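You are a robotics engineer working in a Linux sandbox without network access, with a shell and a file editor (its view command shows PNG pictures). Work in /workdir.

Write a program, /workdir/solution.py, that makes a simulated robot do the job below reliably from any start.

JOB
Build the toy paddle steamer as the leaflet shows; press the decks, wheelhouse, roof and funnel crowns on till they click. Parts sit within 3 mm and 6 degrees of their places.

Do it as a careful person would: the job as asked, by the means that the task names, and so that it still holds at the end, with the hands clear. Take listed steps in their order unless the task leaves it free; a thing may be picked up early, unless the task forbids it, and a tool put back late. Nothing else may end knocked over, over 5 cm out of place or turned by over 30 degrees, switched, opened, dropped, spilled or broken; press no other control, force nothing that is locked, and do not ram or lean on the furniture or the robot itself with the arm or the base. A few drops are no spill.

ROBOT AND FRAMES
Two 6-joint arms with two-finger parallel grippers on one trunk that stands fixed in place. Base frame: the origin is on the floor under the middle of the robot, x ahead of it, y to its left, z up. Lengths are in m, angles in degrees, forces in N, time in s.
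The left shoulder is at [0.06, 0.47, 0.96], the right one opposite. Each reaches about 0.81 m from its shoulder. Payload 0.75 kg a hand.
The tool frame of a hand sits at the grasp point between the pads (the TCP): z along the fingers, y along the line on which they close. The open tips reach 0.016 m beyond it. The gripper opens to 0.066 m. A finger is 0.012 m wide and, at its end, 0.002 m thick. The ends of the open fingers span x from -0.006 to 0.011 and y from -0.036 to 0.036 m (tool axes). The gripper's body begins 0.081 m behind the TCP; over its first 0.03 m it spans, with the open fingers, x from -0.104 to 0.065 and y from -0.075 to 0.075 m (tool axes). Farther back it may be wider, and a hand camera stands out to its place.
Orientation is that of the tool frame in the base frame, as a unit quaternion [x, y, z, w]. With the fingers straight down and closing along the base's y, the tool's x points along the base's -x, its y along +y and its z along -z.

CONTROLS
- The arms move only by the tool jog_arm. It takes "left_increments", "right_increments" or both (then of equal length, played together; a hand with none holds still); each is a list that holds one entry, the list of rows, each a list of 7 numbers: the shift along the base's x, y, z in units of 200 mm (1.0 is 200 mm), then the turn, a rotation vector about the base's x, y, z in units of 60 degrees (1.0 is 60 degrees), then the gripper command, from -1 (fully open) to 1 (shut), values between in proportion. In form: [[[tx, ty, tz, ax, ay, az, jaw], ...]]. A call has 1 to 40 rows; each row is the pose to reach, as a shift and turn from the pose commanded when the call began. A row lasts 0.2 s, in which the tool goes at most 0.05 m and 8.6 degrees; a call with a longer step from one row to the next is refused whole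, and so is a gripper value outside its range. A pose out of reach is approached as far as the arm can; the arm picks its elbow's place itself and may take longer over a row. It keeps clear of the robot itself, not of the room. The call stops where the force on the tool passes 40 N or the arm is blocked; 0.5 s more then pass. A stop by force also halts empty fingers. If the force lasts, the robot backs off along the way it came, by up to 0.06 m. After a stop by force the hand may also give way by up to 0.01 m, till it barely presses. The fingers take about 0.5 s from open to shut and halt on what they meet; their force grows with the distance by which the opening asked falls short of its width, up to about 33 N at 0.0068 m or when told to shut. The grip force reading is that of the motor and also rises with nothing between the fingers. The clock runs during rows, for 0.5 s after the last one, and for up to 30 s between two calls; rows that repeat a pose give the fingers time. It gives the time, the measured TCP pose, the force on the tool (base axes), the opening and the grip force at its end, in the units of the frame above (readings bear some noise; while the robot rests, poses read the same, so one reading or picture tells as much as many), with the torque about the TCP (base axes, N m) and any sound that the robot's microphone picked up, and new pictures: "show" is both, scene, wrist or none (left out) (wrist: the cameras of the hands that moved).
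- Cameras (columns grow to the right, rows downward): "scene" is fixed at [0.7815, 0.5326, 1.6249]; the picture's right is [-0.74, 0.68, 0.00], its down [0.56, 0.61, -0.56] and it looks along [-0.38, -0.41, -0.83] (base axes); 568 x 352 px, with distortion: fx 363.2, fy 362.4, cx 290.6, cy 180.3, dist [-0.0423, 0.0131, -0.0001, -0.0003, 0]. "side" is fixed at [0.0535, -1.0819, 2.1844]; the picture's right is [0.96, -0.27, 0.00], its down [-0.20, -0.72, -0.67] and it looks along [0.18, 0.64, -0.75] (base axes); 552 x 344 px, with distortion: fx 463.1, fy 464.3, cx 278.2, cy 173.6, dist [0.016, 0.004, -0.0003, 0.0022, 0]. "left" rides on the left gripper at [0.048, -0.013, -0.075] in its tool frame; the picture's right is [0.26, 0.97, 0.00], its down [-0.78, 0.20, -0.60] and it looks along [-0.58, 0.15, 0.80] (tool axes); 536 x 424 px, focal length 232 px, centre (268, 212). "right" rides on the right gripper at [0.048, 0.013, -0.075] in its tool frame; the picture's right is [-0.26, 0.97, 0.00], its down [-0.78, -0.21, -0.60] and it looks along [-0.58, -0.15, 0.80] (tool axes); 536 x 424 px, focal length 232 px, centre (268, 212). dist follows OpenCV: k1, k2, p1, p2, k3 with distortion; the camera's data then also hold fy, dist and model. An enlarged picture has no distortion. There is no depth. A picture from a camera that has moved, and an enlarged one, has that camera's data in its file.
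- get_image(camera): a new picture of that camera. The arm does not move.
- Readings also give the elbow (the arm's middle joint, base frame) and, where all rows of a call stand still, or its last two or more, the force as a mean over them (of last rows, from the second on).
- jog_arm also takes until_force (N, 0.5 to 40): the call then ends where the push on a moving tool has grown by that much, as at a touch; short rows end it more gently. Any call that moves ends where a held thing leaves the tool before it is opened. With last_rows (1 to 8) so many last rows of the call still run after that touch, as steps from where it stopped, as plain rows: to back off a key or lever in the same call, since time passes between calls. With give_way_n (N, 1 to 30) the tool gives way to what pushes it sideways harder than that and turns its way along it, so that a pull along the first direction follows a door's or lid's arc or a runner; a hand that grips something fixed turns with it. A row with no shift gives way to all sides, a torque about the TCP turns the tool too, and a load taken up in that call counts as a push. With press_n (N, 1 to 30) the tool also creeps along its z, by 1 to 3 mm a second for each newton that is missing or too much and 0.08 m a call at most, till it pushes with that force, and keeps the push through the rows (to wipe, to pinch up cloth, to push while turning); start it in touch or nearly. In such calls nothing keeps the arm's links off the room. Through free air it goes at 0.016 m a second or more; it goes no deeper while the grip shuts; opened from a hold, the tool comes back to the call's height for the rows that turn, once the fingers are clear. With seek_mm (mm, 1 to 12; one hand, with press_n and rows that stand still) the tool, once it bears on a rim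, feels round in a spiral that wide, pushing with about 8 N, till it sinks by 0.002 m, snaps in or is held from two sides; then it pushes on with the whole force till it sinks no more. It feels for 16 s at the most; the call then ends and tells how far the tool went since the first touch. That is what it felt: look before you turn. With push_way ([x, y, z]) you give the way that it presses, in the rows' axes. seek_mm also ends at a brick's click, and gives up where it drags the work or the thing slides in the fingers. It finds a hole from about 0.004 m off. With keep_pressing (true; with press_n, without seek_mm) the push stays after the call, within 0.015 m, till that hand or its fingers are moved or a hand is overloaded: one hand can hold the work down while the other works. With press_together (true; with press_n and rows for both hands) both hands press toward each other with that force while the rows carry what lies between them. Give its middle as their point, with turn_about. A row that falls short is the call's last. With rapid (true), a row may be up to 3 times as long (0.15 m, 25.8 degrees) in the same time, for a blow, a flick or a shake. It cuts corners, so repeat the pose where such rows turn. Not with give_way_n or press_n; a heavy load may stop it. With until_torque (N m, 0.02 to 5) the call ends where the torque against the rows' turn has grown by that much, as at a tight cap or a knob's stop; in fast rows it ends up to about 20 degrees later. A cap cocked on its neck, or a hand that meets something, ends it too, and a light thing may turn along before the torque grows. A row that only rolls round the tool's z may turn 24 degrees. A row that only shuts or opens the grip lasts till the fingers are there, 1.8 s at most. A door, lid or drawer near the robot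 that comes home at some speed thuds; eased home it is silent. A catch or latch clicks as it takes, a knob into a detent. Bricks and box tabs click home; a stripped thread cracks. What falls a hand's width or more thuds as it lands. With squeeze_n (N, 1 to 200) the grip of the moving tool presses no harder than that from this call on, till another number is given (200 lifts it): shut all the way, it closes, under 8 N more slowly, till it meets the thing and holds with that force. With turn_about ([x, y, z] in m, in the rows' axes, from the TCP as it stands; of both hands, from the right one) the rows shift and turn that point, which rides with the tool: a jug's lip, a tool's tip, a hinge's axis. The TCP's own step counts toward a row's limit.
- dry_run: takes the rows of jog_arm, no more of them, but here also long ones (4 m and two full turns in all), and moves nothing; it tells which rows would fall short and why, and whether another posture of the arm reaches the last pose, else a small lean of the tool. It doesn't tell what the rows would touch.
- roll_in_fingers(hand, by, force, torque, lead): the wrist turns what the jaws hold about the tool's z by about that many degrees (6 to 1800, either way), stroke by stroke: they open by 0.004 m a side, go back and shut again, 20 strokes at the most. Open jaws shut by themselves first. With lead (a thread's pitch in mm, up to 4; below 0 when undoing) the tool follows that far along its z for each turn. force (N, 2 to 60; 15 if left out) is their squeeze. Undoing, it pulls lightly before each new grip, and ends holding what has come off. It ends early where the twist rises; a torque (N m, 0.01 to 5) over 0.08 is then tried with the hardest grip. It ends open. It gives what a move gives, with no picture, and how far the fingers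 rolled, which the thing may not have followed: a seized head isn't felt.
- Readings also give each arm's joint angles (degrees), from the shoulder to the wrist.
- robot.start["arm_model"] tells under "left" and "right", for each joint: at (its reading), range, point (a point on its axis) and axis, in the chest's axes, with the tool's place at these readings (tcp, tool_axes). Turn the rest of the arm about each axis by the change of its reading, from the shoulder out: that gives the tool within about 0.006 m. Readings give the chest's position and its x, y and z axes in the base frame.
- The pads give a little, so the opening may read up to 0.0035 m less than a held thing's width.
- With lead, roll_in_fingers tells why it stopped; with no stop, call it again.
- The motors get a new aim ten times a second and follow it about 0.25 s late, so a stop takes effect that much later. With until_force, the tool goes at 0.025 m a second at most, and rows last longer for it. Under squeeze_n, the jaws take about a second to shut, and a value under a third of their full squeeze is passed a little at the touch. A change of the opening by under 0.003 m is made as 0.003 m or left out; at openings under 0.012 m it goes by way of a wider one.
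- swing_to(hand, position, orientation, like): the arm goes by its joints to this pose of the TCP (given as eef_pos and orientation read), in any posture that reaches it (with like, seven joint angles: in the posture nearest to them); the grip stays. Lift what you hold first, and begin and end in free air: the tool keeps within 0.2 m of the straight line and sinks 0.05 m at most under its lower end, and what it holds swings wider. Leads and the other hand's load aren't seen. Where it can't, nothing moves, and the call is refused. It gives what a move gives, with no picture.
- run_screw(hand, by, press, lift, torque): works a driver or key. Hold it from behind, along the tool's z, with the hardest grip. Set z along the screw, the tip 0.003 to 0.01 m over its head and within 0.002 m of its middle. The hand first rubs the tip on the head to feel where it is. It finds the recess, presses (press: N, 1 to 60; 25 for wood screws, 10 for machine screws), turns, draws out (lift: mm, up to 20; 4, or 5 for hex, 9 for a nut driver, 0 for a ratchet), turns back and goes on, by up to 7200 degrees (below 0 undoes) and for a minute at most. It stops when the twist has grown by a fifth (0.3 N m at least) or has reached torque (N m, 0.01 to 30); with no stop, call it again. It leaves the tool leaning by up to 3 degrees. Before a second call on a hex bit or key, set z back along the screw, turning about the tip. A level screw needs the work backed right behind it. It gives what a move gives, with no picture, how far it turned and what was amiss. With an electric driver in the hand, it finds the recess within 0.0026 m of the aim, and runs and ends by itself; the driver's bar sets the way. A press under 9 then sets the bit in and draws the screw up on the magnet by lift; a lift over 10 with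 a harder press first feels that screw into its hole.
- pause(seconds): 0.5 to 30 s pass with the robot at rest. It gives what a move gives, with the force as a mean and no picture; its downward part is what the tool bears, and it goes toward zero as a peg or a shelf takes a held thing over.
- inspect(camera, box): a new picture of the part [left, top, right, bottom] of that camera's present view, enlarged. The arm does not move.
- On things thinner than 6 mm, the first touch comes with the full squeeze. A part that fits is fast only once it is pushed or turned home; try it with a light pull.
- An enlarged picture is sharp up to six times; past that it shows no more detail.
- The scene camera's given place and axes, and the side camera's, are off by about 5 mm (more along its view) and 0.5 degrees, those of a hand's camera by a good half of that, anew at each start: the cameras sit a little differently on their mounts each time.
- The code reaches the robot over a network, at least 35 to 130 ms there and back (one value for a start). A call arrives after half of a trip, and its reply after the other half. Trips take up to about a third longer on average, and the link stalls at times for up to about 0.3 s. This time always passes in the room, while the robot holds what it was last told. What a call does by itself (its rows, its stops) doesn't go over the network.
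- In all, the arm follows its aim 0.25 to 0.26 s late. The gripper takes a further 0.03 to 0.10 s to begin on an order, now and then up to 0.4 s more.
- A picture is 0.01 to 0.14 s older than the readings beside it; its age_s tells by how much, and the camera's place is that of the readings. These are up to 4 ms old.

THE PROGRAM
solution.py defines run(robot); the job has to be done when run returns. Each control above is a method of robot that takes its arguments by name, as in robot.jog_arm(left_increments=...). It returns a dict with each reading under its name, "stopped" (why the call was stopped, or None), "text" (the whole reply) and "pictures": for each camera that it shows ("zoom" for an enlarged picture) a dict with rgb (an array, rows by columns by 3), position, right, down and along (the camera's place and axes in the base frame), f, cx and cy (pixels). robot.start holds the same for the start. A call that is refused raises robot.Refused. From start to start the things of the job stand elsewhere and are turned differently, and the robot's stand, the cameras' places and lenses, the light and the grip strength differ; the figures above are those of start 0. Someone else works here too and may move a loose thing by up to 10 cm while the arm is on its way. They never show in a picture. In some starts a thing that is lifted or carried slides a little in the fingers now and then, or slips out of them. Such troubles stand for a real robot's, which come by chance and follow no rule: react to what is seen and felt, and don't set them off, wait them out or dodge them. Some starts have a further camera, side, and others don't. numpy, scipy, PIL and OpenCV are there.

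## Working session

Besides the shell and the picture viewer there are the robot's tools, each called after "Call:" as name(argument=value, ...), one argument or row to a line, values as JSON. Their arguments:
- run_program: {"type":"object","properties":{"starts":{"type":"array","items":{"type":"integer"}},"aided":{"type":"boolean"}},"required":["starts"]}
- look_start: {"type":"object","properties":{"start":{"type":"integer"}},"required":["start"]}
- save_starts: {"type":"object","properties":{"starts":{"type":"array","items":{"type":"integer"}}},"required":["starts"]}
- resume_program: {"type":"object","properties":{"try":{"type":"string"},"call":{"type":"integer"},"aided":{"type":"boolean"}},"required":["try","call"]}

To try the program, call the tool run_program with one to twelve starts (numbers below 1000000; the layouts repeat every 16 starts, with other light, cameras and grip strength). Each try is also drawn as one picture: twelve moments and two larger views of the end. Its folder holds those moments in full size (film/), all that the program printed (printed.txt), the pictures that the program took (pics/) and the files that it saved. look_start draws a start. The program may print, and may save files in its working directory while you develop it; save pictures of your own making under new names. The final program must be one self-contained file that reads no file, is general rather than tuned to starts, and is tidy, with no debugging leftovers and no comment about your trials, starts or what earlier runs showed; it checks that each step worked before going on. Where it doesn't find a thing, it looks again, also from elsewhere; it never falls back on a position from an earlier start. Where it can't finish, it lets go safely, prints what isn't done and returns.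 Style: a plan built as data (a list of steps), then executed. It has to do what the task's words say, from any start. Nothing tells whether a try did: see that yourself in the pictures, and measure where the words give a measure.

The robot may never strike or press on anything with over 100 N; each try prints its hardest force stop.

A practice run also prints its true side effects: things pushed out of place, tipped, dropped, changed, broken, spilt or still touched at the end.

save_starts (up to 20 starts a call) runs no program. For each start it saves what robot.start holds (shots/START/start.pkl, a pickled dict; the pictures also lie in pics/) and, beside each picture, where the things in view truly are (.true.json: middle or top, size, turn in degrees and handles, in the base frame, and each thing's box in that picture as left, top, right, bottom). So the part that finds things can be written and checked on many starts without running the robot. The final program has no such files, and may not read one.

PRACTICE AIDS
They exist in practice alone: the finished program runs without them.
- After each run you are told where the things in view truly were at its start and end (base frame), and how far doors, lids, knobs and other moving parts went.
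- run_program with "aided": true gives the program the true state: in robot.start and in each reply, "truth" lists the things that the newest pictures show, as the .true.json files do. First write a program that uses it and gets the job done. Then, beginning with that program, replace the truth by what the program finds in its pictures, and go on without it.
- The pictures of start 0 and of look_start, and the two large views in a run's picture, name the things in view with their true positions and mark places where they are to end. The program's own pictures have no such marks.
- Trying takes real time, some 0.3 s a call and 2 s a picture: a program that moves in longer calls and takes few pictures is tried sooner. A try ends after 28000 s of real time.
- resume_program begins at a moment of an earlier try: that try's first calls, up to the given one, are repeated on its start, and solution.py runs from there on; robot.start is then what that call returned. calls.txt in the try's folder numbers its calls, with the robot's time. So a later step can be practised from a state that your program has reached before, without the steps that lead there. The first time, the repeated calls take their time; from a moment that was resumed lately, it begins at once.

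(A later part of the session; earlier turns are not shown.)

View /workdir/v/a.png

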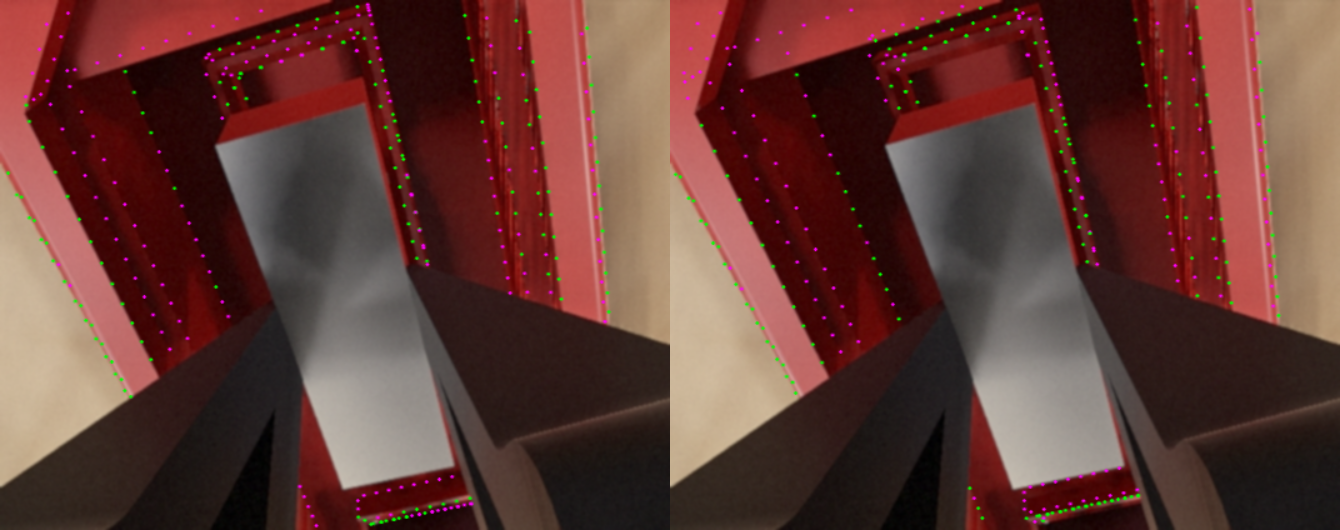

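```bash
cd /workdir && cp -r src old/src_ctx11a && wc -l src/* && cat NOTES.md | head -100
```

```text
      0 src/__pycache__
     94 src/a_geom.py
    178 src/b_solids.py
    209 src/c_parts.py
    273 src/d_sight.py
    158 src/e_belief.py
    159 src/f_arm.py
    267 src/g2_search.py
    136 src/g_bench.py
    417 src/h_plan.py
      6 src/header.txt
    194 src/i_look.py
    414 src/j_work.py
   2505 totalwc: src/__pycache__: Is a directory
```

```bash
cd /workdir && cat src/g_bench.py
```

```text
from f_arm import *


# ---------------------------------------------------------------- the things on the table

class Thing(Node):
    def __init__(self, kind, parent, base, covariance):
        super().__init__(parent.belief, parent, base, covariance)
        self.kind, self.shape = kind, kind.shape
        self.riders, self.whole = [], kind.shape

    def take_aboard(self, part):
        """From now on be recognised together with a part that was fitted."""
        pose = inverse(self.pose) @ part.pose
        self.riders.append(part)
        self.whole = Shape(*self.whole.solids, *(solid.moved(pose, part.kind is not WHEEL) for solid in part.shape.solids))

    @property
    def corners(self):
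        return carry(self.pose, self.shape.corners)

    @property
    def middle(self):
        return carry(self.pose, self.shape.middle)

    @property
    def upright(self):
        return abs(self.pose[2, 2]) > 0.95


class View(Picture):
    """A picture together with how the arm stood when it was taken."""

    def __init__(self, picture, wood, arm):
        super().__init__(picture, wood)
        arm.read_picture(picture)
        self.arm, self.angles, self.fingers = arm, arm.angles, arm.fingers

    @property
    def camera(self):
        return self.arm.pose_at(self.angles) @ self.arm.camera.local

    def scene(self, things):
        """The things and the fingers as (shape, pose in the camera's frame)."""
        inward = inverse(self.camera)
        return ([(thing.shape, inward @ thing.pose) for thing in things]
                + [(self.fingers, inverse(self.arm.camera.local))])

    def covers(self, things):
        """For each colour, a generous mask of where the things and the fingers have it."""
        masks = {}
        for shape, pose in self.scene(things):
            for solid in shape.solids:
                corners = carry(pose, solid.body.corners)
                if corners[:, 2].min() > 0 or shape is self.fingers:
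                    polygon = cv2.convexHull(np.rint(self.project(corners)).astype(np.int32))
                    mask = masks.setdefault(solid.colour, np.zeros(self.size[::-1], np.uint8))
                    cv2.polylines(cv2.fillConvexPoly(mask, polygon, 1), [polygon], True, 1, 3 + round(self.focal / 150))
        return masks


GOOD_FIT = 0.58


class Bench:
    """The table, the things on it and the two arms, as far as they are known."""

    def __init__(self, robot):
        self.robot, self.belief = robot, Belief()
        self.table = Node(self.belief, None, at(z=740), spread(0, 0, 10, 0, 0, 0))
        self.arms = [Arm(robot, self.belief, side) for side in SHOULDERS]
        self.wood = {}
        self.things = []
        self.ground = None

    def note(self, *words): pass  # DEV
    def noted_fit(self, *words): pass  # DEV
    @property
    def floor(self):
        return self.table.pose[2, 3]

    def of_kind(self, kind):
        return [thing for thing in self.things if thing.kind is kind]

    def photograph(self, arm, points=None):
        """A picture from the arm's camera, enlarged about these points if any are given."""
        box = None
        if points is not None:
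            whole = self.robot.start['pictures'][arm.side]
            size = np.array(whole['rgb'].shape[1::-1])
            seen = carry(inverse(arm.camera.pose), points)
            pixels = seen[:, :2] / np.maximum(seen[:, 2:], 0.01) * whole['f'] + (whole['cx'], whole['cy'])
            low, high = np.clip([pixels.min(0), pixels.max(0)], 0, size)
            half = size / 2 * np.clip(((high - low + 24) / size).max(), 1 / 6, 1)
            middle = np.clip((low + high) / 2, half, size - half)
            if half[0] < 0.45 * size[0]:
                box = [round(value) for value in (*middle - half, *middle + half)]
        if box:
            picture = self.robot.inspect(camera=arm.side, box=box)['pictures']['zoom']
        else:
            picture = self.robot.get_image(camera=arm.side)['pictures'][arm.side]
        return View(picture, self.wood[arm], arm)

    def measure(self, view, thing, slack=None):
        """Refine a thing's pose from a view; tells how well it fits, or None if it is hidden.

        `slack` is the covariance of a jump that the thing may have made.
        """
        def fitted():
            fit = fit_shape(view, thing.whole, *thing.doubt_from(arm.camera), others)
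            return fit if fit and len(fit.outline.local) >= 16 else None

        arm, others = view.arm, view.scene(other for other in self.things if other not in [thing] + thing.riders)
        arm.suppose(view.angles)
        fit = fitted()
        if fit and slack is not None:
            covariance = self.belief.covariance.copy()
            thing.loosen(slack)
            rival = fitted()
            if rival and rival.quality > GOOD_FIT and rival.closeness > fit.closeness + 0.03 + 8 / len(rival.outline.local):
                self.note('JUMP', thing.kind.name, '%.2f>%.2f' % (rival.quality, fit.quality))  # DEV
                fit = rival
            else:
                self.belief.covariance = covariance
        self.noted_fit(view, thing, fit)  # DEV
        if fit and fit.quality > GOOD_FIT:
            self.belief.absorb(arm.camera, thing, fit.pose, fit.information, fit.pull)
        arm.suppose(arm.angles)
        return fit.quality if fit else None

    def measure_fingers(self, view):
        """Find from the fingers' picture how the camera sits on its hand."""
        arm = view.arm
        fit = fit_shape(view, view.fingers, *arm.tool.doubt_from(arm.camera), [])
        if fit and fit.quality > GOOD_FIT:
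            self.belief.absorb(arm.camera, arm.tool, fit.pose, fit.information / 3, fit.pull / 3)
```

```bash
cd /workdir; cat src/a_geom.py src/b_solids.py
```

```text
## ctx 6
Servo noise (0.1-0.15 deg per joint per call, ~0.7 mm) is inherent in all modes; fixed play + gain filter. Force reading z<2.5 in free descent. mon.sh logs memory to v/mon.txt. Dev starts 32..47.
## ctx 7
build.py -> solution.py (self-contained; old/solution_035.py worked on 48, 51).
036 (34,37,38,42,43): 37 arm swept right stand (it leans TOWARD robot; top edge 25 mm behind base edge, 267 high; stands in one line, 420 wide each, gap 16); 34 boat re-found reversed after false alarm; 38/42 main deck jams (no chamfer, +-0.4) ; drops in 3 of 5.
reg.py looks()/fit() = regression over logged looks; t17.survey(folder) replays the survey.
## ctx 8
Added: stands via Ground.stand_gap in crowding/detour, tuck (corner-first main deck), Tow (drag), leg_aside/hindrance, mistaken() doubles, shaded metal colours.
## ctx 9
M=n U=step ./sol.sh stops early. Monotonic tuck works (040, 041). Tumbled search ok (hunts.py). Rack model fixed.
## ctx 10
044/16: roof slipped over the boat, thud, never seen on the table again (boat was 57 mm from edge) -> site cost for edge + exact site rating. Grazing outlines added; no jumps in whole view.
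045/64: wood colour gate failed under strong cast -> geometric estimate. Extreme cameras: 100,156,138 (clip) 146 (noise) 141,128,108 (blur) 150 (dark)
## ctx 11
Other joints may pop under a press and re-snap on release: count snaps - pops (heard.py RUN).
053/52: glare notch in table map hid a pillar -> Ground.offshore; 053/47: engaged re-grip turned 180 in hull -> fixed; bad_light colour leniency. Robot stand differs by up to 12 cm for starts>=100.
import contextlib
import functools
import itertools
import math
import re
from dataclasses import dataclass, field, replace

import cv2
import numpy as np
from scipy import ndimage
from scipy.sparse import csgraph
from scipy.spatial import ConvexHull
from scipy.spatial.transform import Rotation

MM = 0.001
DEG = math.pi / 180
X, Y, Z = np.eye(3)


# ---------------------------------------------------------------- rigid motions

def turn(vector):
    """The rotation matrix of a rotation vector (radians)."""
    return cv2.Rodrigues(np.asarray(vector, float))[0]


def turn_vector(rotation):
    return cv2.Rodrigues(np.ascontiguousarray(rotation))[0].ravel()


def frame(position=(0, 0, 0), rotation=np.eye(3)):
    """One pose or a stack of them."""
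    pose = np.zeros(max(np.shape(position)[:-1], rotation.shape[:-2], key=len) + (4, 4))
    pose[..., :3, :3], pose[..., :3, 3], pose[..., 3, 3] = rotation, position, 1
    return pose


def at(x=0, y=0, z=0, yaw=0):
    """A level pose, given in millimetres and degrees."""
    return frame(np.array([x, y, z]) * MM, turn(Z * yaw * DEG))


def inverse(pose):
    return frame(-pose[:3, 3] @ pose[:3, :3], pose[:3, :3].T)


def carry(pose, points):
    return points @ pose[:3, :3].T + pose[:3, 3]


def carry_all(poses, points):
    return points @ poses[..., :3, :3].swapaxes(-1, -2) + poses[..., None, :3, 3]


def shifted(pose, shift):
    return frame(pose[..., :3, 3] + shift, pose[..., :3, :3])


def nudged(pose, twist):
    """The pose shifted by twist[:3] and turned about its own origin by twist[3:]."""
    return frame(pose[:3, 3] + twist[:3], turn(twist[3:]) @ pose[:3, :3])


def twist_between(start, end):
    return np.r_[end[:3, 3] - start[:3, 3], turn_vector(end[:3, :3] @ start[:3, :3].T)]


def lever(offset):
    """The matrix that restates a twist at a point lying `offset` away."""
    matrix = np.eye(6)
    matrix[:3, 3:] = np.cross(offset, np.eye(3))
    return matrix


def in_axes(rotation):
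    """The matrix that rotates both halves of a twist."""
    return np.kron(np.eye(2), rotation)


def spread(x, y, z, roll, pitch, yaw):
    """The covariance of a twist with these deviations (millimetres and degrees)."""
    return np.diag((np.array([x, y, z, roll, pitch, yaw]) * np.repeat([MM, DEG], 3)) ** 2)


def length(vectors):
    return np.sqrt(np.sum(np.square(vectors), axis=-1))


def unit(vectors):
    return vectors / np.maximum(length(vectors), 1e-12)[..., None]


def angle_between(a, b):
    return math.acos(np.clip(unit(a) @ unit(b), -1, 1))
from a_geom import *


# ---------------------------------------------------------------- solids

class Loft:
    """A convex body through a stack of outlines with equally many corners (mm)."""

    def __init__(self, outlines):
        self.outlines = np.array(outlines, float) * MM
        self.corners = self.outlines.reshape(-1, 3)
        planes = ConvexHull(self.corners).equations
        planes = planes[np.unique(planes.round(4), axis=0, return_index=True)[1]]
        self.normals, self.offsets = planes[:, :3], planes[:, 3]
        self.middle = (self.corners.min(0) + self.corners.max(0)) / 2
        self.radius = length(self.corners - self.middle).max()

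    def segments(self, eye):
        """The lines that can show as edges from `eye`, as pairs of end points."""
        rims = np.stack([self.outlines, np.roll(self.outlines, -1, 1)], 2)
        return np.concatenate([rims.reshape(-1, 2, 3), self.uprights(eye).reshape(-1, 2, 3)])

    def uprights(self, eye):
        return np.stack([self.outlines[:-1], self.outlines[1:]], 2)

    def encloses(self, points, depth):
        return (points @ self.normals.T + self.offsets < -depth).all(1)

    def cross(self, eye, rays):
        """Where the rays enter and leave the body, and through which faces."""
        slope = rays @ self.normals.T + 1e-12
        reach = -(self.normals @ eye + self.offsets) / slope
        entries = np.where(slope < 0, reach, -np.inf)
        exits = np.where(slope > 0, reach, np.inf)
        face_in, face_out, rows = entries.argmax(1), exits.argmin(1), np.arange(len(rays))
        return entries[rows, face_in], exits[rows, face_out], face_in, face_out


class Lathe(Loft):
    """A convex body turned about an upright axis, from a profile of (radius, height)."""

    def __init__(self, profile, x=0, y=0):
        angles = np.arange(24) * math.tau / 24
        circle = np.stack([np.cos(angles), np.sin(angles), 0 * angles], 1) * 1.007
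        super().__init__([circle * r + (x, y, z) for r, z in profile])
        self.profile = np.array(profile, float) * MM
        self.axis = np.array([x, y]) * MM

    def uprights(self, eye):
        pairs = np.stack([self.profile[:-1], self.profile[1:]], 1)
        r, z = pairs[..., 0], pairs[..., 1]
        away = eye[:2] - self.axis
        at_eye = r[:, 0] + (r[:, 1] - r[:, 0]) * (eye[2] - z[:, 0]) / (z[:, 1] - z[:, 0])
        half = np.arccos(np.clip(at_eye / (length(away) + 1e-9), -1, 1))
        angle = (math.atan2(away[1], away[0]) + np.stack([half, -half]))[..., None]
        return np.stack([self.axis[0] + r * np.cos(angle), self.axis[1] + r * np.sin(angle),
                         z + 0 * angle], -1)


def prism(polygon, bottom, top):
    return Loft([[(x, y, z) for x, y in polygon] for z in (bottom, top)])


def block(size_x, size_y, bottom, top, x=0, y=0, bevel=0):
    """A box about (x, y) whose top edges may be bevelled."""
    levels = [(0, bottom), (0, top - bevel), (bevel, top)] if bevel else [(0, bottom), (0, top)]
    return Loft([[(x + i * (size_x / 2 - cut), y + j * (size_y / 2 - cut), z)
                  for i, j in ((1, 1), (-1, 1), (-1, -1), (1, -1))] for cut, z in levels])


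def peg(radius, bottom, top, x=0, y=0, bevel=0):
    """A cylinder about (x, y) whose top edge may be bevelled."""
    tip = [(radius, top - bevel), (radius - bevel, top)] if bevel else [(radius, top)]
    return Lathe([(radius, bottom)] + tip, x, y)


def bore(radius, bottom, top, x=0, y=0, sink=1):
    """The two bodies that make up a hole with a countersunk mouth."""
    return [peg(radius, bottom - 0.01, top - sink + 0.01, x, y),
            Lathe([(radius, top - sink), (radius + sink, top + 0.01)], x, y)]


def plate(polygon, near, far):
    """A polygon in (x, z), drawn out along y."""
    return Loft([[(x, y, z) for x, z in polygon] for y in (near, far)])


def mirrored(half):
    """The polygon that has this half and its mirror image about the x axis."""
    return list(half) + [(x, -y) for x, y in reversed(half)]


@dataclass
class Solid:
    colour: str
    body: Loft
    holes: list = field(default_factory=list)
    exact: bool = True      # whether its edges are known well enough to measure by

    def moved(self, pose, exact):
        body, *holes = (Loft(carry(pose, loft.outlines) / MM) for loft in [self.body] + self.holes)
        return Solid(self.colour, body, holes, exact and self.exact)

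    def hit(self, eye, rays):
        """How far along each ray the solid is met (inf if not), and its normal there."""
        depth, end, face, _ = self.body.cross(eye, rays)
        normal = self.body.normals[face]
        voids = []
        for hole in self.holes:
            near = np.flatnonzero(passing(eye, rays, hole.middle, hole.radius) & (depth < end))
            if len(near):
                voids.append((hole, near, *hole.cross(eye, rays[near])))
        for hole, near, start, stop, _, face in voids + voids[-2::-1]:
            inside = (start <= depth[near]) & (depth[near] < stop)
            depth[near[inside]] = stop[inside]
            normal[near[inside]] = -hole.normals[face[inside]]
        return np.where((depth < end) & (depth > 0), depth, np.inf), normal


def passing(eye, rays, middle, radius):
    """Which unit rays from `eye` pass through a ball."""
    offset = middle - eye
    return offset @ offset - np.maximum(rays @ offset, 0) ** 2 < radius ** 2


def dotted(segments, spacing):
    """Points spread along segments: the segment of each, and how far along it lies."""
    counts = np.ceil(length(segments[:, 1] - segments[:, 0]) / spacing - 0.05).astype(int)
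    which = np.repeat(np.arange(len(segments)), counts)
    return which, (np.arange(len(which)) - (np.cumsum(counts) - counts)[which] + 0.5) / counts[which]


class Shape:
    """A rigid thing made of solids."""

    def __init__(self, *solids):
        self.solids = solids
        corners = np.concatenate([solid.body.corners for solid in solids])
        self.corners = corners[ConvexHull(corners).vertices]
        self.middle = (corners.min(0) + corners.max(0)) / 2
        self.radius = length(corners - self.middle).max()
        self.girth = np.median(np.ptp(corners, axis=0))

    def segments(self, eye):
        return np.concatenate([loft.segments(eye) for solid in self.solids if solid.exact
                               for loft in [solid.body] + solid.holes])

    def contains(self, points, depth=0):
        """Whether any of the points lies at least this deep within the shape."""
        for solid in self.solids:
            inside = points[length(points - solid.body.middle) < solid.body.radius]
            inside = inside[solid.body.encloses(inside, depth)]
            for hole in solid.holes if len(inside) else ():
                inside = inside[~hole.encloses(inside, -depth)]
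            if len(inside):
                return True
        return False


def cast(placed, rays):
    """Trace unit rays from the origin to (shape, pose) pairs.

    Gives each ray's depth, the index of the pair met (or -1), its colour and its normal.
    """
    depth, owner = np.full(len(rays), np.inf), np.full(len(rays), -1)
    colour, normal = np.full(len(rays), 'table', 'U8'), np.zeros_like(rays)
    for index, (shape, pose) in enumerate(placed):
        near = np.flatnonzero(passing(np.zeros(3), rays, carry(pose, shape.middle), shape.radius))
        eye, local = -pose[:3, 3] @ pose[:3, :3], rays[near] @ pose[:3, :3]
        for solid in shape.solids if len(near) else ():
            some = np.flatnonzero(passing(eye, local, solid.body.middle, solid.body.radius))
            if len(some):
                reach, facing = solid.hit(eye, local[some])
                first = reach < depth[near[some]]
                rows = near[some[first]]
                depth[rows], owner[rows], colour[rows] = reach[first], index, solid.colour
                normal[rows] = facing[first] @ pose[:3, :3].T
    return depth, owner, colour, normal
```

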